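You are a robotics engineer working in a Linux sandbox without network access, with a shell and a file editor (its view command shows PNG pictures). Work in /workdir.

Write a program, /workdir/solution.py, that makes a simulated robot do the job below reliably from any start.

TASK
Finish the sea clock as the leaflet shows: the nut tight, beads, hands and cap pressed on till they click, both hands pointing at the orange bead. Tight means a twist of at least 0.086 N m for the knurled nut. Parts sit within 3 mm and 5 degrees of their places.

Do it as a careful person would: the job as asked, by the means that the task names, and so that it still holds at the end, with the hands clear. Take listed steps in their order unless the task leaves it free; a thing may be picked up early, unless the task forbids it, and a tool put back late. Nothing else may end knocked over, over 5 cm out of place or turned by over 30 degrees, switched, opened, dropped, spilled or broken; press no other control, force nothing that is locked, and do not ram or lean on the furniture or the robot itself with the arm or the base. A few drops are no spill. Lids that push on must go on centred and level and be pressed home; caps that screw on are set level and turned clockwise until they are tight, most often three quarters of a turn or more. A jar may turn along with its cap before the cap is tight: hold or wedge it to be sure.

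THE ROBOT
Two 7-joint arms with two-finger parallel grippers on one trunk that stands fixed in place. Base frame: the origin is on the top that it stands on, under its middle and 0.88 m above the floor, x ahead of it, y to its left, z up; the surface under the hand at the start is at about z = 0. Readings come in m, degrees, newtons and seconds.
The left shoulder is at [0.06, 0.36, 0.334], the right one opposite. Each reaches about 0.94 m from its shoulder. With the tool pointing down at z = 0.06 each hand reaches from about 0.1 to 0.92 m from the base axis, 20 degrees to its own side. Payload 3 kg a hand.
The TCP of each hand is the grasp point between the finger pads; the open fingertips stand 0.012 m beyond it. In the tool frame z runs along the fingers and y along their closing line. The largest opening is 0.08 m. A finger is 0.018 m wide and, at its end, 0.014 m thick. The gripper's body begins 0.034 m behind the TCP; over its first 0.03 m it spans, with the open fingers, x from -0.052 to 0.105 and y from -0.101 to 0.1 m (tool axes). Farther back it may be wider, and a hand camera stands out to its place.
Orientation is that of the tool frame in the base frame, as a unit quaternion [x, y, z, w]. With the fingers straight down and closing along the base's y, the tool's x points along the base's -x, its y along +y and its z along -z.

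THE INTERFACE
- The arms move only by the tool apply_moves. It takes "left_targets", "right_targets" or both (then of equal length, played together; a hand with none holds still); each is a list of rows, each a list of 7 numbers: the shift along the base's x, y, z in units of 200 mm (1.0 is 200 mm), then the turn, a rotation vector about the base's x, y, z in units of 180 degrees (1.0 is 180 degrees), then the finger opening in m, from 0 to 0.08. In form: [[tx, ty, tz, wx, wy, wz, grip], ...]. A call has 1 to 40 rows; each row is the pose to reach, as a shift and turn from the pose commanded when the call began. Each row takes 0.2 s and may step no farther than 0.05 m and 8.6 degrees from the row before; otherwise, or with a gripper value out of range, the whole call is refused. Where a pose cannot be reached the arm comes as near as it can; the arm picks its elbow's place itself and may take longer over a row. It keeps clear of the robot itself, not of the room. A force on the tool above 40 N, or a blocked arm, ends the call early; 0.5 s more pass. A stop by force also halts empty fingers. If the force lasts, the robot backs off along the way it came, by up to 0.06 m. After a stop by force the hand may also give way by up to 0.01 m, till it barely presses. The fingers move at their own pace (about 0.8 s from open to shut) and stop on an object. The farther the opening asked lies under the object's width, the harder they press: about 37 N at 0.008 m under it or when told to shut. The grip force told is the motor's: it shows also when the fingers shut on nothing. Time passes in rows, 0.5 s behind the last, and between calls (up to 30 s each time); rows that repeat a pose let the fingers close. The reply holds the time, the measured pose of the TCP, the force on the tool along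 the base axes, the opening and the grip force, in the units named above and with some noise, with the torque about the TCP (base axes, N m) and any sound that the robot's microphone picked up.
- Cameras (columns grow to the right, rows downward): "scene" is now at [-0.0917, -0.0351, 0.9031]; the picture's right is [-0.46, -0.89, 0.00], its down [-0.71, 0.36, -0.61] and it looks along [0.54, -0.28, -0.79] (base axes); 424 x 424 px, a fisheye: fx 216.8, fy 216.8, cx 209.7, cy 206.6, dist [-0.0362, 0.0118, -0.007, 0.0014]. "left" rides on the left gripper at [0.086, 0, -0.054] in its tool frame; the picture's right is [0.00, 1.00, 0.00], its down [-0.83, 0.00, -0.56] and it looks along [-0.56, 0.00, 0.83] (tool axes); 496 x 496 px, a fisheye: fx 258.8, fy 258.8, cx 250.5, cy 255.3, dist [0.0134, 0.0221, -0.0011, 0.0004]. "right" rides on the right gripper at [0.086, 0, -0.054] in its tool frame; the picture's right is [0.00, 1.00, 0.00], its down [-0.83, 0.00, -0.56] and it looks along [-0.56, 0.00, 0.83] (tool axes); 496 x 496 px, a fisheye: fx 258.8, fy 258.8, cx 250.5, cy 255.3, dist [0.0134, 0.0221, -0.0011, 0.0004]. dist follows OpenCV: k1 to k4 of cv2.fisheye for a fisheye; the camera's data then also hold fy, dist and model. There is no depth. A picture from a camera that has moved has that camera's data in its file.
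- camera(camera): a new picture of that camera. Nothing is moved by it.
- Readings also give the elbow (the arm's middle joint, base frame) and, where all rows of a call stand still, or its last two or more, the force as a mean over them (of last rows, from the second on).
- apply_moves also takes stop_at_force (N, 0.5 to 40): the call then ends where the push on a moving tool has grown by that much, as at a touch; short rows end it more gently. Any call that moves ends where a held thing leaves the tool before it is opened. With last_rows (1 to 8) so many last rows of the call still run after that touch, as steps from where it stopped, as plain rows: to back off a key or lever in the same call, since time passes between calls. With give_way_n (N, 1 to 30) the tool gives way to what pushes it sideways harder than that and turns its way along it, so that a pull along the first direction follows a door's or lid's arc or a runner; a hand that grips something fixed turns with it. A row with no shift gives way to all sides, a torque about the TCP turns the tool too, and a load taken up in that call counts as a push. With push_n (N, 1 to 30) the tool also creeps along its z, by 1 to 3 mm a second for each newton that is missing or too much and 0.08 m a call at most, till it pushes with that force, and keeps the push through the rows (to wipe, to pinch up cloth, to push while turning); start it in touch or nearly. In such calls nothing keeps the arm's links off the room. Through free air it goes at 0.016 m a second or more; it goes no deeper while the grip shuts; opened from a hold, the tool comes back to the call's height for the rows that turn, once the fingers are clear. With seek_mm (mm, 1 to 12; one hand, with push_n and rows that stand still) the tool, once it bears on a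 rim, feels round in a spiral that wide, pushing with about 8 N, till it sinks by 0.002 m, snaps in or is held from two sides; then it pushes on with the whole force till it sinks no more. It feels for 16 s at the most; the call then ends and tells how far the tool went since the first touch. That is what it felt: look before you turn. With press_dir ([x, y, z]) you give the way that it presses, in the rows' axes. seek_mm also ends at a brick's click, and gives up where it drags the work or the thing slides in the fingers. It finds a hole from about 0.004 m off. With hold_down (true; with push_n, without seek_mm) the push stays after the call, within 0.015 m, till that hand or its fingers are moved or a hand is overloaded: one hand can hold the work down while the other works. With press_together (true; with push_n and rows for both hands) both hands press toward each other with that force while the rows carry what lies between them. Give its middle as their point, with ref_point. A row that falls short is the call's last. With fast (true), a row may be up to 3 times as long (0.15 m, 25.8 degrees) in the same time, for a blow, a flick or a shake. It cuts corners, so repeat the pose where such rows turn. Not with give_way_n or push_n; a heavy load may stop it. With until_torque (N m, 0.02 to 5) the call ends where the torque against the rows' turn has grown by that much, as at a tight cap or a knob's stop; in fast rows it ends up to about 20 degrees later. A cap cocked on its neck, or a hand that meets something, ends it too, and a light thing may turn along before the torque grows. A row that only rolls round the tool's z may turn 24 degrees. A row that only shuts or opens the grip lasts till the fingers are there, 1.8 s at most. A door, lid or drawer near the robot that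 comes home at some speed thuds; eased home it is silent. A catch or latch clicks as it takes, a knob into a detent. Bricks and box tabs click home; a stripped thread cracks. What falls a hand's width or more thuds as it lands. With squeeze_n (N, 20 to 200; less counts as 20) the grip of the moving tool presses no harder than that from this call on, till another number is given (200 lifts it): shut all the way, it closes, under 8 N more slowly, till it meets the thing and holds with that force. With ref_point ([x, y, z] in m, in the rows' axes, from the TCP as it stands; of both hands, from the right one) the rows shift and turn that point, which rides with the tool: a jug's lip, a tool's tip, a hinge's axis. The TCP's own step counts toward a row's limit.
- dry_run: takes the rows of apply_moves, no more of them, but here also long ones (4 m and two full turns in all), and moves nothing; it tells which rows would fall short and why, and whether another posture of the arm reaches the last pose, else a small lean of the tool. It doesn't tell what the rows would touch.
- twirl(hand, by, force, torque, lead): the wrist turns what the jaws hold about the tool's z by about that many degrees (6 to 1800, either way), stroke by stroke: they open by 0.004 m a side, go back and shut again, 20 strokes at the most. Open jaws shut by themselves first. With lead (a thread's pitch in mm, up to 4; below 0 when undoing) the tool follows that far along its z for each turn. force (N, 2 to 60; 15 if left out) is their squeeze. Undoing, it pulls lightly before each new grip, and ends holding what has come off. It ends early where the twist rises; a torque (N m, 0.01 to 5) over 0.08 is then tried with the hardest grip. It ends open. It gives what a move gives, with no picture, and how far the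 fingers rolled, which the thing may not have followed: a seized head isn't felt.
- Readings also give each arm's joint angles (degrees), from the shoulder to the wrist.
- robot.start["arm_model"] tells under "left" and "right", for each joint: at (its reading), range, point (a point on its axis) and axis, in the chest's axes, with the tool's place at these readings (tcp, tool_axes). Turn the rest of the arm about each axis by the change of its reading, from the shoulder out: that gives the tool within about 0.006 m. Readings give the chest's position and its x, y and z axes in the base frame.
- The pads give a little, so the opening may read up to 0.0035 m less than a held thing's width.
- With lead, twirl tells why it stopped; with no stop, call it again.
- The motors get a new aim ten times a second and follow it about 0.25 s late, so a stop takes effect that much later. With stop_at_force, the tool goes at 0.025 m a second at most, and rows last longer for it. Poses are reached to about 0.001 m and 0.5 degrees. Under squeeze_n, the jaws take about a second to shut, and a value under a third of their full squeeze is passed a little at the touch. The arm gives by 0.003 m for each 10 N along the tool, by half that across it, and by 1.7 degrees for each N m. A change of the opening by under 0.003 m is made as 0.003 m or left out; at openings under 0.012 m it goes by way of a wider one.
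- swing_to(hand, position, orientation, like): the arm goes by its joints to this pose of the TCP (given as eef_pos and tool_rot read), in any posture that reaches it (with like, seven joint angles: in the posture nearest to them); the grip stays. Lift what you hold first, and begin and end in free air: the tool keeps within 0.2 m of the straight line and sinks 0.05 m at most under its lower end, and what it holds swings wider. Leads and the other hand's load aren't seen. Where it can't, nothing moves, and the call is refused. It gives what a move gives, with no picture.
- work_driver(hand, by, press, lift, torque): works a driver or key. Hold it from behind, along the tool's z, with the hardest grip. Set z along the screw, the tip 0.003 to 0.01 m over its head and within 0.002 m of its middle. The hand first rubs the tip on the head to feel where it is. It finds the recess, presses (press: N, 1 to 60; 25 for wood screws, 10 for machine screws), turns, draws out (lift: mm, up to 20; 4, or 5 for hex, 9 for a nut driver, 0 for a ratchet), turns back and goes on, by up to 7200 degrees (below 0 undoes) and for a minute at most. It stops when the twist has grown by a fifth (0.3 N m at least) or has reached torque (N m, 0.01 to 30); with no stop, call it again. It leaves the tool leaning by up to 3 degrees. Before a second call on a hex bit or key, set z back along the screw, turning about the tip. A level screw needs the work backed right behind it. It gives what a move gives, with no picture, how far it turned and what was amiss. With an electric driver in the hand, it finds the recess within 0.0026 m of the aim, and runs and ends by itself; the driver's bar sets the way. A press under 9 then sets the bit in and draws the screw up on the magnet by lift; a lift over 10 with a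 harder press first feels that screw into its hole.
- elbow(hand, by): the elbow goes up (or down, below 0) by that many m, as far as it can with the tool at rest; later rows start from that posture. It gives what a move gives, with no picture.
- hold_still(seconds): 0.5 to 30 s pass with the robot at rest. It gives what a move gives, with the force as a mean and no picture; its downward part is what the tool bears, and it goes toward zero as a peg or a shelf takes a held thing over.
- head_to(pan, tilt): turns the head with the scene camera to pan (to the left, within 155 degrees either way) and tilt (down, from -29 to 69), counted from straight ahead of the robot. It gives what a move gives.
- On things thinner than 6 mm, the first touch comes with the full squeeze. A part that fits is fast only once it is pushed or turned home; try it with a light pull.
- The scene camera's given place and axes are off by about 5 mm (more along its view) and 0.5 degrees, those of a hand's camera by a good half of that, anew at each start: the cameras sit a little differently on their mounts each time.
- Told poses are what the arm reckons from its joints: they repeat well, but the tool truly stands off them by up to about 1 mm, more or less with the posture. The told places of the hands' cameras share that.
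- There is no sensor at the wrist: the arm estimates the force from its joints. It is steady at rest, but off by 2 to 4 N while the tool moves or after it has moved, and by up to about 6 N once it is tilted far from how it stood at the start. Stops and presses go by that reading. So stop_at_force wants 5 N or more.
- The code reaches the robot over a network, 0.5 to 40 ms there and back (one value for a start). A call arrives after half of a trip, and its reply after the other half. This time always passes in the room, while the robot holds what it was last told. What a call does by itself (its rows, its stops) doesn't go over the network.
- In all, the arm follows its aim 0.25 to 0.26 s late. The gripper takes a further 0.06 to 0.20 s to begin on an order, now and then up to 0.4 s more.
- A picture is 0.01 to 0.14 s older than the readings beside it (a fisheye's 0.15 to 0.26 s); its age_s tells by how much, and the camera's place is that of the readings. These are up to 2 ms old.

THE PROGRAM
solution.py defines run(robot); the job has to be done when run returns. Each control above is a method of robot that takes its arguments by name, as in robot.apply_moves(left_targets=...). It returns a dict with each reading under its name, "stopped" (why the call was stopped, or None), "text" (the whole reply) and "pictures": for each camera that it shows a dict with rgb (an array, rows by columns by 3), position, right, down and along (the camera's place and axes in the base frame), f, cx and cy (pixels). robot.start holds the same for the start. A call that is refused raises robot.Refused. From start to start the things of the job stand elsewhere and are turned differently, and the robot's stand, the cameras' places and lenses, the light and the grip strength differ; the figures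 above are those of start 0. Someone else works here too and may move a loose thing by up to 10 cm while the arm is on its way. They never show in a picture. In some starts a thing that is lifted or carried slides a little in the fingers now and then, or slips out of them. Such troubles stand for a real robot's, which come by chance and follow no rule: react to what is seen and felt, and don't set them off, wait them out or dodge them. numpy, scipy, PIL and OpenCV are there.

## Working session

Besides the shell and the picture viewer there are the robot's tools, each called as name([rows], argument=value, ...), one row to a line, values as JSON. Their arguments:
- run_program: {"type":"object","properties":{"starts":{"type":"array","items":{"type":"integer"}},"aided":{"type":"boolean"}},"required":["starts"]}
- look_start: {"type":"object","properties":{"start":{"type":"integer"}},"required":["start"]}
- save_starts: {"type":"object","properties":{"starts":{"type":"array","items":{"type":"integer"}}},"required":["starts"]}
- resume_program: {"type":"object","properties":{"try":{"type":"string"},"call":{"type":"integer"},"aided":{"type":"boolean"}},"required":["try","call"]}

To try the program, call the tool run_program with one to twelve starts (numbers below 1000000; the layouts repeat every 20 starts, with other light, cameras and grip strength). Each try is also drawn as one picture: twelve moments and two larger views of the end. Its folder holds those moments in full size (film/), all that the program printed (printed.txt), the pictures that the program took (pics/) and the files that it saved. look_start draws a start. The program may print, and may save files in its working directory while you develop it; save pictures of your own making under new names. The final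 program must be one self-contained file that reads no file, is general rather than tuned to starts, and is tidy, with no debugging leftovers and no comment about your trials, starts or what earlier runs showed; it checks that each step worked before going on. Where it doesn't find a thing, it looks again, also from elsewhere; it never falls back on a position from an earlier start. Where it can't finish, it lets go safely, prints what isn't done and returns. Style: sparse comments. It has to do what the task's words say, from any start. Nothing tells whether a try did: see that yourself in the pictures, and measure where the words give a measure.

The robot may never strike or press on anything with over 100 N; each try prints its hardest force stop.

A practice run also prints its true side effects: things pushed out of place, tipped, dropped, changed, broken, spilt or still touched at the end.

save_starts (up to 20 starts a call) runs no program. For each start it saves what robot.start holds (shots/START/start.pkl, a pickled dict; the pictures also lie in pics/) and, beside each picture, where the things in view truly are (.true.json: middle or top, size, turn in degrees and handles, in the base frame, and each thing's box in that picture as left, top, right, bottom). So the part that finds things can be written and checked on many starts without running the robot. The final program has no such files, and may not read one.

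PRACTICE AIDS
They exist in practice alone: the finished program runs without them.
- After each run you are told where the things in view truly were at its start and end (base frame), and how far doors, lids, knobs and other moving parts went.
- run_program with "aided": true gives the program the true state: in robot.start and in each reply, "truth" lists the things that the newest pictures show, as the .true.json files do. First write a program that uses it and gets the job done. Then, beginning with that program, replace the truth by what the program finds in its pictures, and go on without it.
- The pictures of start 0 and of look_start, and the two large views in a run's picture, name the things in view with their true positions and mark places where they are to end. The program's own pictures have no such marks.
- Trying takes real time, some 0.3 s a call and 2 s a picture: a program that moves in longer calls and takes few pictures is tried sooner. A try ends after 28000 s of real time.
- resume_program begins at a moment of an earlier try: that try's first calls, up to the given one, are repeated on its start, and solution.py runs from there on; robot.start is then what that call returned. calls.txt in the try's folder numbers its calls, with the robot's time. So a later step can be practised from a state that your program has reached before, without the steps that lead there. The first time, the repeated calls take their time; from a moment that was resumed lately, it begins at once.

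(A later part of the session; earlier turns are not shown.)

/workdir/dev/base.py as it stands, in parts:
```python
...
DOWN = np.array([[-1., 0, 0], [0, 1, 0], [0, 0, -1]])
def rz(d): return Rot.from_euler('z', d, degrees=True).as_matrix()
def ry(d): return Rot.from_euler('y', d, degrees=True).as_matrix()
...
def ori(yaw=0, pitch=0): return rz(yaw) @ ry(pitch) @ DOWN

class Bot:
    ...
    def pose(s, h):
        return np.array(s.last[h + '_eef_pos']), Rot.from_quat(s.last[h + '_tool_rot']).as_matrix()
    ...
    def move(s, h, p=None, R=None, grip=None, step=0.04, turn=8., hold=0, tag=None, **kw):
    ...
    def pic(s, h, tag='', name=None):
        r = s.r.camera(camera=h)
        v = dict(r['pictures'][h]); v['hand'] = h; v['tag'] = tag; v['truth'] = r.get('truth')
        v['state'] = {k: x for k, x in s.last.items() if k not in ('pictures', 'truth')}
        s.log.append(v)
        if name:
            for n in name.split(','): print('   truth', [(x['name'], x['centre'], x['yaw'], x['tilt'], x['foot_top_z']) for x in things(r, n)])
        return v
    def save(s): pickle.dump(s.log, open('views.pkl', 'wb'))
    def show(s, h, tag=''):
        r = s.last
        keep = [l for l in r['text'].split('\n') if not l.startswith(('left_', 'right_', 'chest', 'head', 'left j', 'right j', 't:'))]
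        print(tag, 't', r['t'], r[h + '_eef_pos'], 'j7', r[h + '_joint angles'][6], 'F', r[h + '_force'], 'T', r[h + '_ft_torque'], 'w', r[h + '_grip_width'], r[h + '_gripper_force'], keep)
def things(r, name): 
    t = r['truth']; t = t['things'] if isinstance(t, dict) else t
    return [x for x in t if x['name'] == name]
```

resume_program(try="011_start0", call=91, aided=true)

```text
start 0: the program ran to its end; ended at 158 s after 25 calls; force stops 1, the hardest at 60 N; side effects: none; picture: runs/012_start0/film.png
truly, at the start (base frame, m): clock face middle [0.269, 0.004, 0.041], turned 94.0 degrees; washer middle [0.353, 0.125, 0.019], turned -90.0 degrees; knurled nut middle [0.297, 0.125, 0.014], turned -90.0 degrees; short hand middle [0.219, -0.153, 0.014], turned 10.0 degrees; long hand middle [0.278, -0.203, 0.014], turned -169.0 degrees; spindle cap middle [0.245, -0.267, 0.015], turned -25.0 degrees; orange hour bead middle [0.351, 0.289, 0.009], turned 3.0 degrees; white hour bead middle [0.361, 0.162, 0.015], turned 25.0 degrees; white hour bead middle [0.2, 0.234, 0.015], turned 41.0 degrees; white hour bead middle [0.213, 0.196, 0.015], turned 82.0 degrees; resin stirrer head middle [0.396, 0.45, 0.299], slid to 0.0 (shut 0.0, open 0.11); resin stirrer paddle middle [0.348, 0.45, 0.184], turned to 0.0 degrees (shut 0.0, open 360.0); sea clock leaflet middle [0.515, -0.078, 0.133], turned -91.0 degrees; paint shaker rubber cup middle [0.453, 0.23, 0.082], slid to -0.0 (shut 0.0, open 0.004); ink bottle middle [0.567, -0.252, 0.578], turned -100.0 degrees; ink bottle middle [0.569, -0.303, 0.578], turned -58.0 degrees
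truly, at the end (base frame, m): clock face middle [0.269, 0.004, 0.041], turned 86.0 degrees; washer middle [0.269, 0.004, 0.036], turned 25.0 degrees; knurled nut middle [0.269, 0.004, 0.042], turned -76.0 degrees; short hand middle [0.219, -0.153, 0.014], turned 10.0 degrees; long hand middle [0.278, -0.204, 0.014], turned -169.0 degrees; spindle cap middle [0.245, -0.267, 0.015], turned -25.0 degrees; clock making board middle [0.285, -0.01, 0.011], turned -90.0 degrees; sea clock leaflet middle [0.515, -0.078, 0.133], turned -91.0 degrees; ultraviolet lamp start button middle [0.368, -0.485, 0.1], slid to -0.0 (shut 0.0, open 0.003); paint shaker middle [0.453, 0.23, 0.035], turned -90.0 degrees; paint shaker rubber cup middle [0.453, 0.23, 0.082], slid to -0.0 (shut 0.0, open 0.004); ultraviolet lamp middle [0.418, -0.42, 0.048], turned -90.0 degrees; ultraviolet lamp tray middle [0.375, -0.42, 0.019], slid to 0.0 (shut 0.0, open 0.13); ink bottle middle [0.565, -0.397, 0.578], turned -108.0 degrees; ink bottle middle [0.567, -0.445, 0.578], turned -112.0 degrees; ink bottle middle [0.568, -0.35, 0.578], turned -110.0 degrees
truly, parts that move: resin stirrer head slides from 0 (shut) to 110 (open) mm: 0 at the start, 0 to 0 on the way, 0 at the end; resin stirrer paddle turns from 0 (shut) to 360 (open) degrees: 0 at the start, 0 to 0 on the way, 0 at the end; paint shaker rubber cup slides from 0 (shut) to 4 (open) mm: -0 at the start, -0 to -0 on the way, -0 at the end; ultraviolet lamp start button slides from 0 (shut) to 3 (open) mm: -0 at the start, -0 to -0 on the way, -0 at the end; resin stirrer power switch turns from 0 (shut) to 40 (open) degrees: -0 at the start, -0 to -0 on the way, -0 at the end; ultraviolet lamp tray slides from 0 (shut) to 130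 (open) mm: 0 at the start, 0 to 0 on the way, 0 at the end
d; the commanded pose is now the measured one']
  still t 147.1 [0.2694, 0.0037, 0.0477] j7 -35.4 F [-0.2, -0.3, -2.5] T [0.03, 0.09, 0.12] w 0.022 29.0 ['stops so far: 1, the hardest at 60 N']
   truth [('knurled nut', [0.269, 0.004, 0.042], -74.0, 0, [0.038, 0.047])]
   truth [('clock face', [0.269, 0.004, 0.041], 86.0, 0, [0.009, 0.073])]
  open t 148.1 [0.2697, 0.0036, 0.0478] j7 -35.4 F [1.0, -1.1, -2.2] T [0.14, 0.17, 0.03] w 0.032 0.1 ['stops so far: 1, the hardest at 60 N']
  still t 149.1 [0.2696, 0.0036, 0.0478] j7 -35.4 F [0.9, -1.1, -2.3] T [0.14, 0.16, 0.03] w 0.032 0.1 ['stops so far: 1, the hardest at 60 N']
   truth [('knurled nut', [0.269, 0.004, 0.042], -74.0, 0, [0.038, 0.047])]
   truth [('clock face', [0.269, 0.004, 0.041], 86.0, 0, [0.009, 0.073])]
  back t 150.2 [0.2698, 0.0035, 0.0477] j7 -12.6 F [0.0, -2.2, 1.8] T [0.05, 0.23, -0.14] w 0.032 0.1 ['stops so far: 1, the hardest at 60 N']
  shut t 151.3 [0.2693, 0.0038, 0.0478] j7 -12.6 F [-0.1, -1.1, 1.4] T [0.02, 0.1, -0.12] w 0.0238 26.8 ['stops so far: 1, the hardest at 60 N']
turn t 152.2 [0.2694, 0.0039, 0.0478] j7 -15.1 F [1.2, -1.5, 0.0] T [-0.05, 0.31, -0.03] w 0.0238 26.9 ['stops so far: 1, the hardest at 60 N', 'stopped in row 2 (left hand): the torque grew by the amount asked; the commanded pose is now the measured one']
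  still t 153.2 [0.2694, 0.0039, 0.0478] j7 -15.1 F [1.6, -1.8, -0.7] T [0.01, 0.34, -0.03] w 0.0238 27.0 ['stops so far: 1, the hardest at 60 N']
   truth [('knurled nut', [0.269, 0.005, 0.042], -76.0, 0, [0.038, 0.047])]
   truth [('clock face', [0.269, 0.005, 0.041], 86.0, 0, [0.009, 0.073])]
  open t 154.2 [0.2694, 0.0039, 0.0478] j7 -15.1 F [1.0, -2.5, -1.1] T [0.02, 0.27, -0.08] w 0.0317 0.0 ['stops so far: 1, the hardest at 60 N']
  still t 155.2 [0.2694, 0.0039, 0.0478] j7 -15.1 F [1.1, -2.6, -1.1] T [0.03, 0.29, -0.08] w 0.0317 0.2 ['stops so far: 1, the hardest at 60 N']
   truth [('knurled nut', [0.269, 0.004, 0.042], -76.0, 0, [0.038, 0.047])]
   truth [('clock face', [0.269, 0.004, 0.041], 86.0, 0, [0.009, 0.073])]
  back t 155.9 [0.2694, 0.0039, 0.0477] j7 -12.9 F [0.6, -2.0, -0.9] T [0.11, -0.03, 0.0] w 0.0317 0.0 ['stops so far: 1, the hardest at 60 N']
  shut t 157.0 [0.2695, 0.0038, 0.0478] j7 -12.9 F [0.8, -1.7, -1.1] T [0.09, 0.07, 0.04] w 0.0234 27.3 ['stops so far: 1, the hardest at 60 N']
  open t 157.9 [0.2695, 0.0038, 0.0478] j7 -12.9 F [-0.6, -1.7, -0.7] T [0.13, -0.13, -0.05] w 0.0317 0.1 ['stops so far: 1, the hardest at 60 N']
```

```bash
cd /workdir; head -14 runs/012_start0/printed.txt
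```

```text
turn t 138.4 [0.2702, 0.0034, 0.049] j7 -100.3 F [1.7, -1.7, 9.5] T [0.19, 0.13, 0.07] w 0.022 29.6 []
  still t 139.4 [0.2701, 0.0034, 0.049] j7 -100.3 F [1.7, -1.2, 9.1] T [0.2, 0.12, 0.07] w 0.022 29.2 []
   truth [('knurled nut', [0.269, 0.004, 0.043], -52.0, 0, [0.038, 0.047])]
   truth [('clock face', [0.269, 0.004, 0.041], 84.0, 0, [0.009, 0.073])]
  open t 140.8 [0.2702, 0.0035, 0.0489] j7 -100.3 F [0.1, -1.6, -0.1] T [0.16, 0.11, 0.07] w 0.032 0.2 []
  still t 141.8 [0.2701, 0.0035, 0.049] j7 -100.3 F [0.2, -1.6, -0.1] T [0.16, 0.11, 0.07] w 0.032 0.0 []
   truth [('knurled nut', [0.269, 0.004, 0.043], -52.0, 0, [0.038, 0.047])]
   truth [('clock face', [0.269, 0.004, 0.041], 84.0, 0, [0.009, 0.073])]
  back t 143.5 [0.2698, 0.0036, 0.0478] j7 -10.9 F [1.2, -1.7, -1.1] T [0.1, 0.18, 0.06] w 0.032 0.0 ['stops so far: 1, the hardest at 60 N', 'stopped in row 6 (left hand): the force on the tool passed its limit at 60 N (the readings are from after the stop); the commanded pose is now the measured one']
  shut t 144.7 [0.2697, 0.0035, 0.0478] j7 -10.8 F [0.6, -1.4, -1.2] T [0.01, 0.15, 0.07] w 0.022 28.1 ['stops so far: 1, the hardest at 60 N']
turn t 146.1 [0.2693, 0.0036, 0.0477] j7 -35.3 F [0.3, -1.2, -2.5] T [0.04, 0.02, 0.04] w 0.022 29.2 ['stops so far: 1, the hardest at 60 N', 'stopped in row 5 (left hand): the torque grew by the amount asked; the commanded pose is now the measured one']
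  still t 147.1 [0.2694, 0.0037, 0.0477] j7 -35.4 F [-0.2, -0.3, -2.5] T [0.03, 0.09, 0.12] w 0.022 29.0 ['stops so far: 1, the hardest at 60 N']
   truth [('knurled nut', [0.269, 0.004, 0.042], -74.0, 0, [0.038, 0.047])]
   truth [('clock face', [0.269, 0.004, 0.041], 86.0, 0, [0.009, 0.073])]
```

```bash
cd /workdir; cat > dev/ex8.py <<'EOF'
def run(robot):
    b = Bot(robot); h = 'left'
    cx, cy = 0.2694, 0.0036
    b.grip[h] = 0.032
    def roll(deg, dz, tag, step=22, **kw):
        n = int(np.ceil(abs(deg) / step))
        rows = [[0, 0, dz * k / n / 0.2, 0, 0, deg * k / n / 180, b.grip[h]] for k in range(1, n + 1)]
        b.last = robot.apply_moves(left_targets=rows, **kw); b.show(h, tag)
        p, R = b.cmd[h]; b.cmd[h] = (p + [0, 0, dz], rz(deg) @ R)
    b.move(h, [cx, cy, 0.054], step=0.003, tag='up')
    b.pic(h, name='knurled nut,clock face')
    for tq in (0.08, 0.12, 0.16, 0.2, 0.25, 0.3, 0.4, 0.5, 0.7):
        print('== torque', tq)
        b.move(h, grip=0.0, tag='  shut', squeeze_n=40)
        roll(-60, 0, 'turn', step=2, push_n=12, until_torque=tq)
        b.last = robot.hold_still(seconds=0.5); b.show(h, '  still')
        b.cmd[h] = b.pose(h)
        b.move(h, grip=0.032, tag='  open')
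        b.pic(h, name='knurled nut,clock face')
        b.move(h, [cx, cy, 0.054], step=0.003, tag='  up')
    b.save()
EOF
cat dev/base.py dev/ex8.py > solution.py
```

```text
(no output)
```

resume_program(try="012_start0", call=99, aided=true)

```text
start 0: the program ran to its end; ended at 202 s after 56 calls; force stops 1, the hardest at 60 N; side effects: none; picture: runs/013_start0/film.png
truly, at the start (base frame, m): clock face middle [0.269, 0.004, 0.041], turned 94.0 degrees; washer middle [0.353, 0.125, 0.019], turned -90.0 degrees; knurled nut middle [0.297, 0.125, 0.014], turned -90.0 degrees; short hand middle [0.219, -0.153, 0.014], turned 10.0 degrees; long hand middle [0.278, -0.203, 0.014], turned -169.0 degrees; spindle cap middle [0.245, -0.267, 0.015], turned -25.0 degrees; orange hour bead middle [0.351, 0.289, 0.009], turned 3.0 degrees; white hour bead middle [0.361, 0.162, 0.015], turned 25.0 degrees; white hour bead middle [0.2, 0.234, 0.015], turned 41.0 degrees; white hour bead middle [0.213, 0.196, 0.015], turned 82.0 degrees; resin stirrer head middle [0.396, 0.45, 0.299], slid to 0.0 (shut 0.0, open 0.11); resin stirrer paddle middle [0.348, 0.45, 0.184], turned to 0.0 degrees (shut 0.0, open 360.0); sea clock leaflet middle [0.515, -0.078, 0.133], turned -91.0 degrees; paint shaker rubber cup middle [0.453, 0.23, 0.082], slid to -0.0 (shut 0.0, open 0.004); ink bottle middle [0.567, -0.252, 0.578], turned -100.0 degrees; ink bottle middle [0.569, -0.303, 0.578], turned -58.0 degrees
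truly, at the end (base frame, m): clock face middle [0.269, 0.004, 0.041], turned 85.0 degrees; washer middle [0.269, 0.004, 0.036], turned 44.0 degrees; knurled nut middle [0.269, 0.004, 0.042], turned -101.0 degrees; short hand middle [0.219, -0.154, 0.014], turned 10.0 degrees; long hand middle [0.278, -0.204, 0.014], turned -169.0 degrees; spindle cap middle [0.245, -0.267, 0.015], turned -25.0 degrees; orange hour bead middle [0.351, 0.289, 0.009], turned 4.0 degrees; white hour bead middle [0.361, 0.162, 0.015], turned 25.0 degrees; white hour bead middle [0.213, 0.196, 0.015], turned 82.0 degrees; clock making board middle [0.285, -0.01, 0.011], turned -90.0 degrees; sea clock leaflet middle [0.515, -0.078, 0.133], turned -91.0 degrees; ultraviolet lamp start button middle [0.368, -0.485, 0.1], slid to -0.0 (shut 0.0, open 0.003); paint shaker middle [0.453, 0.23, 0.035], turned -90.0 degrees; paint shaker rubber cup middle [0.453, 0.23, 0.082], slid to -0.0 (shut 0.0, open 0.004); ultraviolet lamp middle [0.418, -0.42, 0.048], turned -90.0 degrees; ultraviolet lamp tray middle [0.375, -0.42, 0.019], slid to 0.0 (shut 0.0, open 0.13)
truly, parts that move: resin stirrer head slides from 0 (shut) to 110 (open) mm: 0 at the start, 0 to 0 on the way, 0 at the end; resin stirrer paddle turns from 0 (shut) to 360 (open) degrees: 0 at the start, 0 to 0 on the way, 0 at the end; paint shaker rubber cup slides from 0 (shut) to 4 (open) mm: -0 at the start, -0 to -0 on the way, -0 at the end; ultraviolet lamp start button slides from 0 (shut) to 3 (open) mm: -0 at the start, -0 to -0 on the way, -0 at the end; ultraviolet lamp tray slides from 0 (shut) to 130 (open) mm: 0 at the start, 0 to 0 on the way, 0 at the end
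e commanded pose is now the measured one']
  still t 181.7 [0.2691, 0.0039, 0.0537] j7 -56.6 F [-0.6, -1.2, -1.6] T [0.04, -0.05, -0.04] w 0.0216 36.9 ['stops so far: 1, the hardest at 60 N']
  open t 182.6 [0.2691, 0.0039, 0.0537] j7 -56.6 F [-0.4, -0.2, -1.9] T [0.03, 0.01, -0.05] w 0.0317 0.1 ['stops so far: 1, the hardest at 60 N']
   truth [('knurled nut', [0.269, 0.004, 0.042], -94.0, 0, [0.038, 0.047])]
   truth [('clock face', [0.269, 0.004, 0.041], 86.0, 0, [0.009, 0.073])]
  up t 183.3 [0.2691, 0.0039, 0.0537] j7 -56.6 F [-0.4, -0.3, -1.9] T [0.04, 0.0, -0.04] w 0.0317 0.0 ['stops so far: 1, the hardest at 60 N']
== torque 0.5
  shut t 184.3 [0.2691, 0.0039, 0.0537] j7 -56.6 F [-0.1, 1.2, -0.8] T [0.02, 0.05, 0.02] w 0.0216 37.1 ['stops so far: 1, the hardest at 60 N']
turn t 186.4 [0.269, 0.0039, 0.0537] j7 -62.5 F [0.3, -0.8, 0.0] T [0.24, 0.12, 0.13] w 0.022 36.8 ['stops so far: 1, the hardest at 60 N', 'stopped in row 5 (left hand): the torque grew by the amount asked; the commanded pose is now the measured one']
  still t 187.5 [0.269, 0.0039, 0.0537] j7 -62.5 F [0.3, -2.7, -1.0] T [0.24, 0.1, 0.12] w 0.022 36.9 ['stops so far: 1, the hardest at 60 N']
  open t 188.4 [0.269, 0.0038, 0.0537] j7 -62.5 F [0.3, -1.8, -0.8] T [0.19, 0.09, 0.04] w 0.0317 0.1 ['stops so far: 1, the hardest at 60 N']
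   truth [('knurled nut', [0.269, 0.004, 0.042], -99.0, 0, [0.038, 0.047])]
   truth [('clock face', [0.269, 0.004, 0.041], 86.0, 0, [0.009, 0.073])]
  up t 189.1 [0.269, 0.0039, 0.0537] j7 -62.5 F [0.3, -1.9, -0.7] T [0.2, 0.09, 0.05] w 0.0317 0.2 ['stops so far: 1, the hardest at 60 N']
== torque 0.7
  shut t 190.0 [0.269, 0.0039, 0.0537] j7 -62.4 F [0.4, -1.4, -0.8] T [0.26, 0.08, 0.15] w 0.022 36.8 ['stops so far: 1, the hardest at 60 N']
turn t 198.6 [0.2701, 0.0031, 0.0536] j7 -119.8 F [1.8, -0.1, 12.6] T [0.12, 0.18, 0.28] w 0.023 37.1 ['stops so far: 1, the hardest at 60 N']
  still t 199.6 [0.27, 0.0031, 0.0536] j7 -119.9 F [1.6, 0.3, 12.2] T [0.16, 0.14, 0.24] w 0.023 36.6 ['stops so far: 1, the hardest at 60 N']
  open t 200.9 [0.2699, 0.0031, 0.0536] j7 -119.9 F [-0.3, -1.9, -0.8] T [0.18, 0.15, -0.11] w 0.032 0.2 ['stops so far: 1, the hardest at 60 N']
   truth [('knurled nut', [0.269, 0.004, 0.042], -101.0, 0, [0.038, 0.047])]
   truth [('clock face', [0.269, 0.004, 0.041], 85.0, 0, [0.009, 0.073])]
  up t 201.7 [0.2688, 0.0042, 0.0501] j7 -119.8 F [0.4, -1.9, 0.4] T [0.01, 0.21, 0.05] w 0.032 0.1 ['stops so far: 1, the hardest at 60 N']
```

```bash
cd /workdir; sed -n 90,100p runs/012_start0/calls.txt; cat runs/013_start0/printed.txt | sed "s/'stops so far: 1, the hardest at 60 N'//; s/; the commanded pose is now the measured one//"
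```

```text
90 131.1 s camera
91 132.3 s apply_moves
92 138.4 s apply_moves
93 139.4 s hold_still
94 139.4 s camera
95 140.8 s apply_moves
96 141.8 s hold_still
97 141.8 s camera
98 143.5 s apply_moves
99 144.7 s apply_moves
100 146.1 s apply_moves
up t 145.8 [0.2694, 0.0037, 0.0534] j7 -11.8 F [0.4, -3.1, -0.9] T [0.27, 0.08, -0.18] w 0.032 0.2 []
   truth [('knurled nut', [0.269, 0.004, 0.043], -48.0, 0, [0.038, 0.047])]
   truth [('clock face', [0.269, 0.004, 0.041], 84.0, 0, [0.009, 0.073])]
== torque 0.08
  shut t 146.9 [0.2695, 0.0036, 0.0544] j7 -11.9 F [1.5, -1.3, 0.1] T [0.01, 0.1, -0.13] w 0.0216 37.6 []
turn t 148.0 [0.2694, 0.0037, 0.0543] j7 -15.1 F [1.1, -1.5, -0.7] T [0.2, 0.2, -0.12] w 0.0216 36.4 [, 'stopped in row 3 (left hand): the torque grew by the amount asked']
  still t 149.0 [0.2695, 0.0037, 0.0543] j7 -15.1 F [0.8, -0.9, -0.9] T [0.16, 0.22, -0.1] w 0.0216 37.0 []
  open t 149.9 [0.2695, 0.0036, 0.0543] j7 -15.1 F [1.5, -1.7, -1.3] T [0.17, 0.23, -0.11] w 0.0317 0.1 []
   truth [('knurled nut', [0.269, 0.004, 0.043], -51.0, 0, [0.038, 0.047])]
   truth [('clock face', [0.269, 0.004, 0.041], 84.0, 0, [0.009, 0.073])]
  up t 150.7 [0.2694, 0.0037, 0.0543] j7 -15.1 F [1.5, -1.7, -1.2] T [0.16, 0.23, -0.11] w 0.0317 0.0 []
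== torque 0.12
  shut t 151.8 [0.2694, 0.0037, 0.0543] j7 -15.1 F [1.5, -1.7, -1.2] T [0.16, 0.24, -0.11] w 0.0216 36.8 []
turn t 154.1 [0.2695, 0.0037, 0.0542] j7 -23.2 F [0.7, -1.2, -1.5] T [0.04, 0.18, 0.05] w 0.0216 36.8 [, 'stopped in row 5 (left hand): the torque grew by the amount asked']
  still t 155.1 [0.2695, 0.0037, 0.0542] j7 -23.2 F [1.0, -0.7, -1.9] T [0.07, 0.16, 0.05] w 0.0216 36.5 []
  open t 156.0 [0.2695, 0.0037, 0.0542] j7 -23.2 F [1.2, -1.3, -2.2] T [0.05, 0.17, 0.04] w 0.0317 0.0 []
   truth [('knurled nut', [0.269, 0.004, 0.043], -60.0, 0, [0.038, 0.047])]
   truth [('clock face', [0.269, 0.004, 0.041], 84.0, 0, [0.009, 0.073])]
  up t 156.7 [0.2695, 0.0037, 0.0542] j7 -23.2 F [1.0, -1.4, -2.1] T [0.05, 0.15, 0.04] w 0.0317 0.1 []
== torque 0.16
  shut t 157.7 [0.2695, 0.0037, 0.0542] j7 -23.2 F [1.2, -1.4, -2.3] T [0.06, 0.16, 0.04] w 0.0216 37.2 []
turn t 161.3 [0.2694, 0.0035, 0.0537] j7 -49.7 F [0.6, 0.1, -0.6] T [-0.12, 0.07, -0.06] w 0.0216 37.4 [, 'stopped in row 16 (left hand): the torque grew by the amount asked']
  still t 162.3 [0.2694, 0.0035, 0.0537] j7 -49.7 F [1.1, 0.0, -1.7] T [0.05, 0.08, -0.06] w 0.0216 37.0 []
  open t 163.2 [0.2694, 0.0035, 0.0537] j7 -49.7 F [1.0, 0.0, -1.5] T [-0.08, 0.1, -0.06] w 0.0317 0.0 []
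   truth [('knurled nut', [0.269, 0.004, 0.042], -89.0, 0, [0.038, 0.047])]
   truth [('clock face', [0.269, 0.004, 0.041], 84.0, 0, [0.009, 0.073])]
  up t 164.0 [0.2694, 0.0035, 0.0537] j7 -49.7 F [1.1, -0.1, -1.5] T [-0.08, 0.09, -0.06] w 0.0317 0.0 []
== torque 0.2
  shut t 165.3 [0.2694, 0.0035, 0.0537] j7 -49.7 F [0.9, 0.0, -1.1] T [0.01, 0.07, -0.06] w 0.0216 37.1 []
turn t 166.2 [0.2694, 0.0038, 0.0537] j7 -50.2 F [0.7, 0.8, 0.7] T [-0.03, 0.16, -0.17] w 0.0216 37.2 [, 'stopped in row 2 (left hand): the torque grew by the amount asked']
  still t 167.2 [0.2694, 0.0037, 0.0537] j7 -50.2 F [0.8, 1.8, 0.9] T [-0.2, 0.21, -0.11] w 0.0216 36.8 []
  open t 168.1 [0.2694, 0.0037, 0.0537] j7 -50.2 F [0.9, -0.4, 0.0] T [-0.13, 0.16, -0.08] w 0.0317 0.0 []
   truth [('knurled nut', [0.269, 0.004, 0.042], -89.0, 0, [0.038, 0.047])]
   truth [('clock face', [0.269, 0.004, 0.041], 85.0, 0, [0.009, 0.073])]
  up t 168.8 [0.2694, 0.0037, 0.0537] j7 -50.2 F [0.9, -0.6, 0.0] T [-0.13, 0.16, -0.08] w 0.0317 0.1 []
== torque 0.25
  shut t 169.8 [0.2694, 0.0037, 0.0537] j7 -50.2 F [0.9, -1.0, 0.5] T [-0.07, 0.14, -0.1] w 0.0216 36.6 []
turn t 170.7 [0.2693, 0.0038, 0.0537] j7 -51.2 F [-0.1, -0.2, 1.2] T [0.21, 0.13, -0.13] w 0.0216 36.9 [, 'stopped in row 2 (left hand): the torque grew by the amount asked']
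  still t 171.7 [0.2693, 0.0038, 0.0537] j7 -51.2 F [0.3, -0.4, 0.6] T [0.24, 0.19, -0.12] w 0.0216 36.9 []
  open t 172.6 [0.2693, 0.0038, 0.0537] j7 -51.2 F [0.3, -1.8, 0.0] T [0.19, 0.21, -0.05] w 0.0317 0.1 []
   truth [('knurled nut', [0.269, 0.004, 0.042], -90.0, 0, [0.038, 0.047])]
   truth [('clock face', [0.269, 0.004, 0.041], 85.0, 0, [0.009, 0.073])]
  up t 173.3 [0.2693, 0.0038, 0.0537] j7 -51.2 F [0.3, -1.7, 0.1] T [0.19, 0.2, -0.05] w 0.0317 0.1 []
== torque 0.3
  shut t 174.5 [0.2693, 0.0038, 0.0537] j7 -51.2 F [0.3, -1.0, 0.2] T [0.22, 0.2, -0.02] w 0.0216 37.3 []
turn t 175.4 [0.2692, 0.0039, 0.0537] j7 -52.1 F [2.2, -3.0, -0.8] T [0.12, 0.23, -0.18] w 0.0216 36.8 [, 'stopped in row 3 (left hand): the torque grew by the amount asked']
  still t 176.4 [0.2692, 0.0039, 0.0537] j7 -52.1 F [1.7, -2.2, -0.8] T [0.17, 0.24, -0.17] w 0.0216 36.8 []
  open t 177.3 [0.2692, 0.0039, 0.0537] j7 -52.1 F [2.6, -1.6, -0.7] T [0.15, 0.37, -0.03] w 0.0317 0.1 []
   truth [('knurled nut', [0.269, 0.004, 0.042], -91.0, 0, [0.038, 0.047])]
   truth [('clock face', [0.269, 0.004, 0.041], 86.0, 0, [0.009, 0.073])]
  up t 178.1 [0.2692, 0.0039, 0.0537] j7 -52.1 F [2.5, -1.6, -0.7] T [0.15, 0.37, -0.03] w 0.0317 0.1 []
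== torque 0.4
  shut t 179.0 [0.2692, 0.0039, 0.0537] j7 -52.1 F [2.7, -1.5, -0.6] T [0.14, 0.4, -0.01] w 0.0216 36.6 []
turn t 180.7 [0.2691, 0.0039, 0.0537] j7 -56.7 F [-1.1, 0.5, -1.0] T [0.12, -0.07, 0.0] w 0.0216 37.3 [, 'stopped in row 4 (left hand): the torque grew by the amount asked']
  still t 181.7 [0.2691, 0.0039, 0.0537] j7 -56.6 F [-0.6, -1.2, -1.6] T [0.04, -0.05, -0.04] w 0.0216 36.9 []
  open t 182.6 [0.2691, 0.0039, 0.0537] j7 -56.6 F [-0.4, -0.2, -1.9] T [0.03, 0.01, -0.05] w 0.0317 0.1 []
   truth [('knurled nut', [0.269, 0.004, 0.042], -94.0, 0, [0.038, 0.047])]
   truth [('clock face', [0.269, 0.004, 0.041], 86.0, 0, [0.009, 0.073])]
  up t 183.3 [0.2691, 0.0039, 0.0537] j7 -56.6 F [-0.4, -0.3, -1.9] T [0.04, 0.0, -0.04] w 0.0317 0.0 []
== torque 0.5
  shut t 184.3 [0.2691, 0.0039, 0.0537] j7 -56.6 F [-0.1, 1.2, -0.8] T [0.02, 0.05, 0.02] w 0.0216 37.1 []
turn t 186.4 [0.269, 0.0039, 0.0537] j7 -62.5 F [0.3, -0.8, 0.0] T [0.24, 0.12, 0.13] w 0.022 36.8 [, 'stopped in row 5 (left hand): the torque grew by the amount asked']
  still t 187.5 [0.269, 0.0039, 0.0537] j7 -62.5 F [0.3, -2.7, -1.0] T [0.24, 0.1, 0.12] w 0.022 36.9 []
  open t 188.4 [0.269, 0.0038, 0.0537] j7 -62.5 F [0.3, -1.8, -0.8] T [0.19, 0.09, 0.04] w 0.0317 0.1 []
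   truth [('knurled nut', [0.269, 0.004, 0.042], -99.0, 0, [0.038, 0.047])]
   truth [('clock face', [0.269, 0.004, 0.041], 86.0, 0, [0.009, 0.073])]
  up t 189.1 [0.269, 0.0039, 0.0537] j7 -62.5 F [0.3, -1.9, -0.7] T [0.2, 0.09, 0.05] w 0.0317 0.2 []
== torque 0.7
  shut t 190.0 [0.269, 0.0039, 0.0537] j7 -62.4 F [0.4, -1.4, -0.8] T [0.26, 0.08, 0.15] w 0.022 36.8 []
turn t 198.6 [0.2701, 0.0031, 0.0536] j7 -119.8 F [1.8, -0.1, 12.6] T [0.12, 0.18, 0.28] w 0.023 37.1 []
  still t 199.6 [0.27, 0.0031, 0.0536] j7 -119.9 F [1.6, 0.3, 12.2] T [0.16, 0.14, 0.24] w 0.023 36.6 []
  open t 200.9 [0.2699, 0.0031, 0.0536] j7 -119.9 F [-0.3, -1.9, -0.8] T [0.18, 0.15, -0.11] w 0.032 0.2 []
   truth [('knurled nut', [0.269, 0.004, 0.042], -101.0, 0, [0.038, 0.047])]
   truth [('clock face', [0.269, 0.004, 0.041], 85.0, 0, [0.009, 0.073])]
  up t 201.7 [0.2688, 0.0042, 0.0501] j7 -119.8 F [0.4, -1.9, 0.4] T [0.01, 0.21, 0.05] w 0.032 0.1 []
```

```bash
cd /workdir; python3 - <<'EOF'
import pickle, numpy as np, sys
sys.path.insert(0,'dev')
from vis import *
V=pickle.load(open('runs/005_start0/views.pkl','rb'))
for i,v in enumerate(V): print(i,v['hand'],v['tag'],np.round(v['position'],3),np.round(v['along'],2))
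EOF
ls runs/004_start0/pics | head -50
```

```text
0 right  [0.252 0.004 0.29 ] [ 0.07  0.   -1.  ]
1 right  [0.213 0.004 0.205] [ 0.56  0.   -0.83]
2 right  [0.183 0.004 0.154] [ 0.56 -0.   -0.83]
3 right  [0.234 0.054 0.154] [ 0.56  0.   -0.83]
4 right  [ 0.232 -0.045  0.154] [ 0.57 -0.   -0.82]
5 right  [0.133 0.004 0.155] [ 0.56  0.01 -0.83]
6 right  [0.208 0.065 0.154] [ 0.4  -0.4  -0.83]
7 right  [0.27  0.09  0.154] [-0.   -0.56 -0.83]
8 right  [0.182 0.004 0.154] [ 0.56 -0.   -0.83]
9 right  [ 0.208 -0.056  0.154] [ 0.4   0.4  -0.83]
10 right  [ 0.27  -0.082  0.154] [-0.    0.56 -0.83]
11 right  [ 0.33  -0.057  0.154] [-0.4   0.4  -0.83]
12 right  [0.356 0.003 0.154] [-0.56  0.01 -0.83]
13 right  [ 0.269 -0.051  0.186] [-0.    0.16 -0.99]
14 right  [0.222 0.005 0.19 ] [ 0.07 -0.01 -1.  ]
15 right  [0.199 0.004 0.141] [ 0.81 -0.   -0.58]
16 right grip [0.183 0.004 0.174] [ 0.56  0.   -0.83]
17 right grip [0.183 0.004 0.174] [ 0.56  0.   -0.83]
18 right grip [0.183 0.004 0.174] [ 0.56  0.   -0.83]
19 right grip [0.183 0.004 0.174] [ 0.56  0.   -0.83]
20 left  [0.252 0.004 0.29 ] [ 0.08 -0.   -1.  ]
21 left  [0.213 0.004 0.204] [ 0.56 -0.   -0.83]
22 left  [0.183 0.004 0.154] [ 0.56  0.01 -0.83]
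23 left  [0.233 0.054 0.154] [ 0.56  0.   -0.83]
24 left  [ 0.233 -0.045  0.154] [ 0.56 -0.01 -0.83]
25 left  [0.133 0.004 0.154] [ 0.56  0.   -0.83]
26 left  [ 0.208 -0.058  0.153] [ 0.4   0.4  -0.83]
27 left  [ 0.27  -0.082  0.155] [ 0.    0.56 -0.83]
28 left  [0.184 0.004 0.154] [ 0.56  0.   -0.83]
29 left  [0.208 0.065 0.154] [ 0.4  -0.4  -0.83]
30 left  [0.269 0.09  0.154] [-0.   -0.56 -0.83]
31 left  [0.33  0.065 0.154] [-0.4  -0.39 -0.83]
32 left  [0.356 0.006 0.154] [-0.57 -0.01 -0.82]
33 left  [0.269 0.06  0.185] [ 0.   -0.16 -0.99]
34 left  [0.222 0.004 0.19 ] [ 0.07 -0.   -1.  ]
35 left  [0.2   0.004 0.141] [ 0.81  0.01 -0.58]
36 left grip [0.183 0.004 0.174] [ 0.57 -0.   -0.82]
37 left grip [0.183 0.004 0.174] [ 0.57 -0.   -0.82]
38 left grip [0.183 0.004 0.174] [ 0.57 -0.   -0.82]
39 left grip [0.183 0.004 0.173] [ 0.57 -0.   -0.82]
000_left.json
000_left.png
000_right.json
000_right.png
000_scene.json
000_scene.png
003_right.json
003_right.png
005_right.json
005_right.png
008_right.json
008_right.png
010_right.json
010_right.png
012_right.json
012_right.png
014_right.json
014_right.png
018_right.json
018_right.png
020_right.json
020_right.png
022_right.json
022_right.png
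025_right.json
025_right.png
028_right.json
028_right.png
031_right.json
031_right.png
033_right.json
033_right.png
036_left.json
036_left.png
039_left.json
039_left.png
041_left.json
041_left.png
044_left.json
044_left.png
046_left.json
046_left.png
```

```bash
cd /workdir; cat > dev/ex9.py <<'EOF'
def run(robot):
    b = Bot(robot); h = 'left'
    cx, cy = 0.2694, 0.0036
    b.grip[h] = 0.032
    b.move(h, [cx, cy, 0.12], step=0.01, hold=2, tag='up'); b.cmd[h] = b.pose(h)
    b.move(h, [0.3, 0.1, 0.15], ori(100), tag='a')
    b.move(h, [0.3, 0.1, 0.15], ori(0), grip=0.026, hold=2, tag='a')
    v = b.pic(h, name='clock face,white hour bead')
    ck = things(v, 'clock face')[0]; print(ck)
    a = np.radians(ck['yaw'] + 90 - 90)
    pin = np.array([cx + 0.066 * np.cos(a), cy + 0.066 * np.sin(a)])
    b.move(h, [0.361, 0.162, 0.06], hold=2)
    b.move(h, [0.361, 0.162, 0.024], step=0.005, hold=2, stop_at_force=8, tag='at bead'); b.pic(h)
    b.move(h, grip=0.0, hold=4, squeeze_n=30, tag='grip'); b.pic(h, name='white hour bead')
    b.move(h, [0.361, 0.162, 0.1], step=0.01)
    b.move(h, [*pin, 0.1], hold=2)
    b.move(h, [*pin, 0.065], step=0.01, hold=2, tag='over'); b.pic(h, name='white hour bead')
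    b.move('right', [0.25, -0.15, 0.07], rz(90) @ ry(-15) @ DOWN, hold=2); b.show('right'); b.pic('right')
    for z in np.arange(0.059, 0.044, -0.001):
        b.move(h, [*pin, z], step=0.001, tag='z %.4f' % z)
        v = b.pic('right')
        print('    ', [(x['name'], x['centre'], x['tilt']) for x in things(v, 'white hour bead') + things(v, 'clock face')])
        if b.last['left_force'][2] > 28 or b.last['stopped']: break
    b.save()
EOF
cat dev/base.py dev/ex9.py > solution.py; wc -l runs/013_start0/calls.txt
```

```text
155 runs/013_start0/calls.txt
```

resume_program(try="013_start0", call=155, aided=true)

```text
start 0: the program ran to its end; ended at 238 s after 45 calls; force stops 0; side effects: ck face is still touched; picture: runs/014_start0/film.png
truly, at the start (base frame, m): clock face middle [0.269, 0.004, 0.041], turned 94.0 degrees; washer middle [0.353, 0.125, 0.019], turned -90.0 degrees; knurled nut middle [0.297, 0.125, 0.014], turned -90.0 degrees; short hand middle [0.219, -0.153, 0.014], turned 10.0 degrees; long hand middle [0.278, -0.203, 0.014], turned -169.0 degrees; spindle cap middle [0.245, -0.267, 0.015], turned -25.0 degrees; orange hour bead middle [0.351, 0.289, 0.009], turned 3.0 degrees; white hour bead middle [0.361, 0.162, 0.015], turned 25.0 degrees; white hour bead middle [0.2, 0.234, 0.015], turned 41.0 degrees; white hour bead middle [0.213, 0.196, 0.015], turned 82.0 degrees; resin stirrer head middle [0.396, 0.45, 0.299], slid to 0.0 (shut 0.0, open 0.11); resin stirrer paddle middle [0.348, 0.45, 0.184], turned to 0.0 degrees (shut 0.0, open 360.0); sea clock leaflet middle [0.515, -0.078, 0.133], turned -91.0 degrees; paint shaker rubber cup middle [0.453, 0.23, 0.082], slid to -0.0 (shut 0.0, open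 0.004); ink bottle middle [0.567, -0.252, 0.578], turned -100.0 degrees; ink bottle middle [0.569, -0.303, 0.578], turned -58.0 degrees
truly, at the end (base frame, m): clock face middle [0.269, 0.004, 0.041], turned 85.0 degrees; knurled nut middle [0.269, 0.004, 0.042], turned -101.0 degrees; short hand middle [0.219, -0.154, 0.014], turned 10.0 degrees; long hand middle [0.278, -0.204, 0.014], turned -169.0 degrees; spindle cap middle [0.245, -0.268, 0.015], turned -25.0 degrees; white hour bead middle [0.361, 0.161, 0.015], turned 25.0 degrees; white hour bead middle [0.2, 0.233, 0.015], turned 41.0 degrees; white hour bead middle [0.213, 0.195, 0.015], turned 82.0 degrees; clock making board middle [0.285, -0.011, 0.011], turned -90.0 degrees; paint shaker middle [0.453, 0.23, 0.035], turned -90.0 degrees; paint shaker rubber cup middle [0.453, 0.23, 0.082], slid to -0.0 (shut 0.0, open 0.004); ultraviolet lamp start button middle [0.368, -0.485, 0.1], slid to -0.0 (shut 0.0, open 0.003); ultraviolet lamp middle [0.418, -0.42, 0.048], turned -90.0 degrees; sea clock leaflet middle [0.515, -0.078, 0.133], turned -91.0 degrees; ultraviolet lamp tray middle [0.375, -0.42, 0.019], slid to 0.0 (shut 0.0, open 0.13); resin bench first stack first drawer middle [0.119, 0.326, -0.134], slid to 0.0 (shut 0.0, open 0.38)
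truly, parts that move: resin stirrer head slides from 0 (shut) to 110 (open) mm: 0 at the start, 0 to 0 on the way, 0 at the end; resin stirrer paddle turns from 0 (shut) to 360 (open) degrees: 0 at the start, 0 to 0 on the way, 0 at the end; paint shaker rubber cup slides from 0 (shut) to 4 (open) mm: -0 at the start, -0 to -0 on the way, -0 at the end; ultraviolet lamp start button slides from 0 (shut) to 3 (open) mm: -0 at the start, -0 to -0 on the way, -0 at the end; ultraviolet lamp tray slides from 0 (shut) to 130 (open) mm: 0 at the start, 0 to 0 on the way, 0 at the end; resin stirrer power switch turns from 0 (shut) to 40 (open) degrees: -0 at the start, -0 to -0 on the way, -0 at the end; resin bench first stack first drawer slides from 0 (shut) to 380 (open) mm: 0 at the start, 0 to 0 on the way, 0 at the end
st at 60 N']
     [('white hour bead', [0.361, 0.162, 0.015], 0), ('white hour bead', [0.2, 0.234, 0.015], 0), ('white hour bead', [0.213, 0.196, 0.015], 0), ('clock face', [0.269, 0.004, 0.041], 0)]
z 0.0500 t 233.0 [0.2755, 0.0692, 0.0537] j7 -170.8 F [1.2, 1.2, 14.8] T [0.08, 0.26, -0.02] w 0.0 12.1 ['hardest press of base, trunk or arm so far: 49 N', 'stops so far: 6, the hardest at 60 N']
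     [('white hour bead', [0.361, 0.162, 0.015], 0), ('white hour bead', [0.2, 0.234, 0.015], 0), ('white hour bead', [0.213, 0.196, 0.015], 0), ('clock face', [0.269, 0.004, 0.041], 0)]
z 0.0490 t 233.9 [0.2755, 0.0691, 0.0536] j7 -170.7 F [1.0, 1.9, 18.4] T [0.09, 0.26, 0.0] w 0.0 12.4 ['hardest press of base, trunk or arm so far: 49 N', 'stops so far: 6, the hardest at 60 N']
     [('white hour bead', [0.361, 0.162, 0.015], 0), ('white hour bead', [0.2, 0.234, 0.015], 0), ('white hour bead', [0.213, 0.196, 0.015], 0), ('clock face', [0.269, 0.004, 0.041], 0)]
z 0.0480 t 234.9 [0.2755, 0.0691, 0.0536] j7 -170.7 F [0.9, 2.9, 22.1] T [0.09, 0.27, -0.03] w 0.0 12.9 ['hardest press of base, trunk or arm so far: 49 N', 'stops so far: 6, the hardest at 60 N']
     [('white hour bead', [0.361, 0.162, 0.015], 0), ('white hour bead', [0.2, 0.234, 0.015], 0), ('white hour bead', [0.213, 0.196, 0.015], 0), ('clock face', [0.269, 0.004, 0.041], 0)]
z 0.0470 t 235.8 [0.2755, 0.069, 0.0536] j7 -170.7 F [0.8, 3.6, 25.4] T [0.1, 0.26, -0.01] w 0.0 12.3 ['hardest press of base, trunk or arm so far: 49 N', 'stops so far: 6, the hardest at 60 N']
     [('white hour bead', [0.361, 0.162, 0.015], 0), ('white hour bead', [0.2, 0.234, 0.015], 0), ('white hour bead', [0.213, 0.196, 0.015], 0), ('clock face', [0.269, 0.004, 0.041], 0)]
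z 0.0460 t 236.8 [0.2755, 0.0689, 0.0536] j7 -170.7 F [0.8, 3.0, 25.3] T [0.12, 0.27, -0.02] w 0.0 12.7 ['hardest press of base, trunk or arm so far: 49 N', 'stops so far: 6, the hardest at 60 N']
     [('white hour bead', [0.361, 0.162, 0.015], 0), ('white hour bead', [0.2, 0.234, 0.015], 0), ('white hour bead', [0.213, 0.196, 0.015], 0), ('clock face', [0.269, 0.004, 0.041], 0)]
z 0.0450 t 237.7 [0.2755, 0.0688, 0.0536] j7 -170.7 F [0.7, 4.3, 28.6] T [0.11, 0.27, -0.01] w 0.0 12.2 ['hardest press of base, trunk or arm so far: 49 N', 'stops so far: 6, the hardest at 60 N']
     [('white hour bead', [0.361, 0.161, 0.015], 0), ('white hour bead', [0.2, 0.233, 0.015], 0), ('white hour bead', [0.213, 0.195, 0.015], 0), ('clock face', [0.269, 0.004, 0.041], 0)]
```

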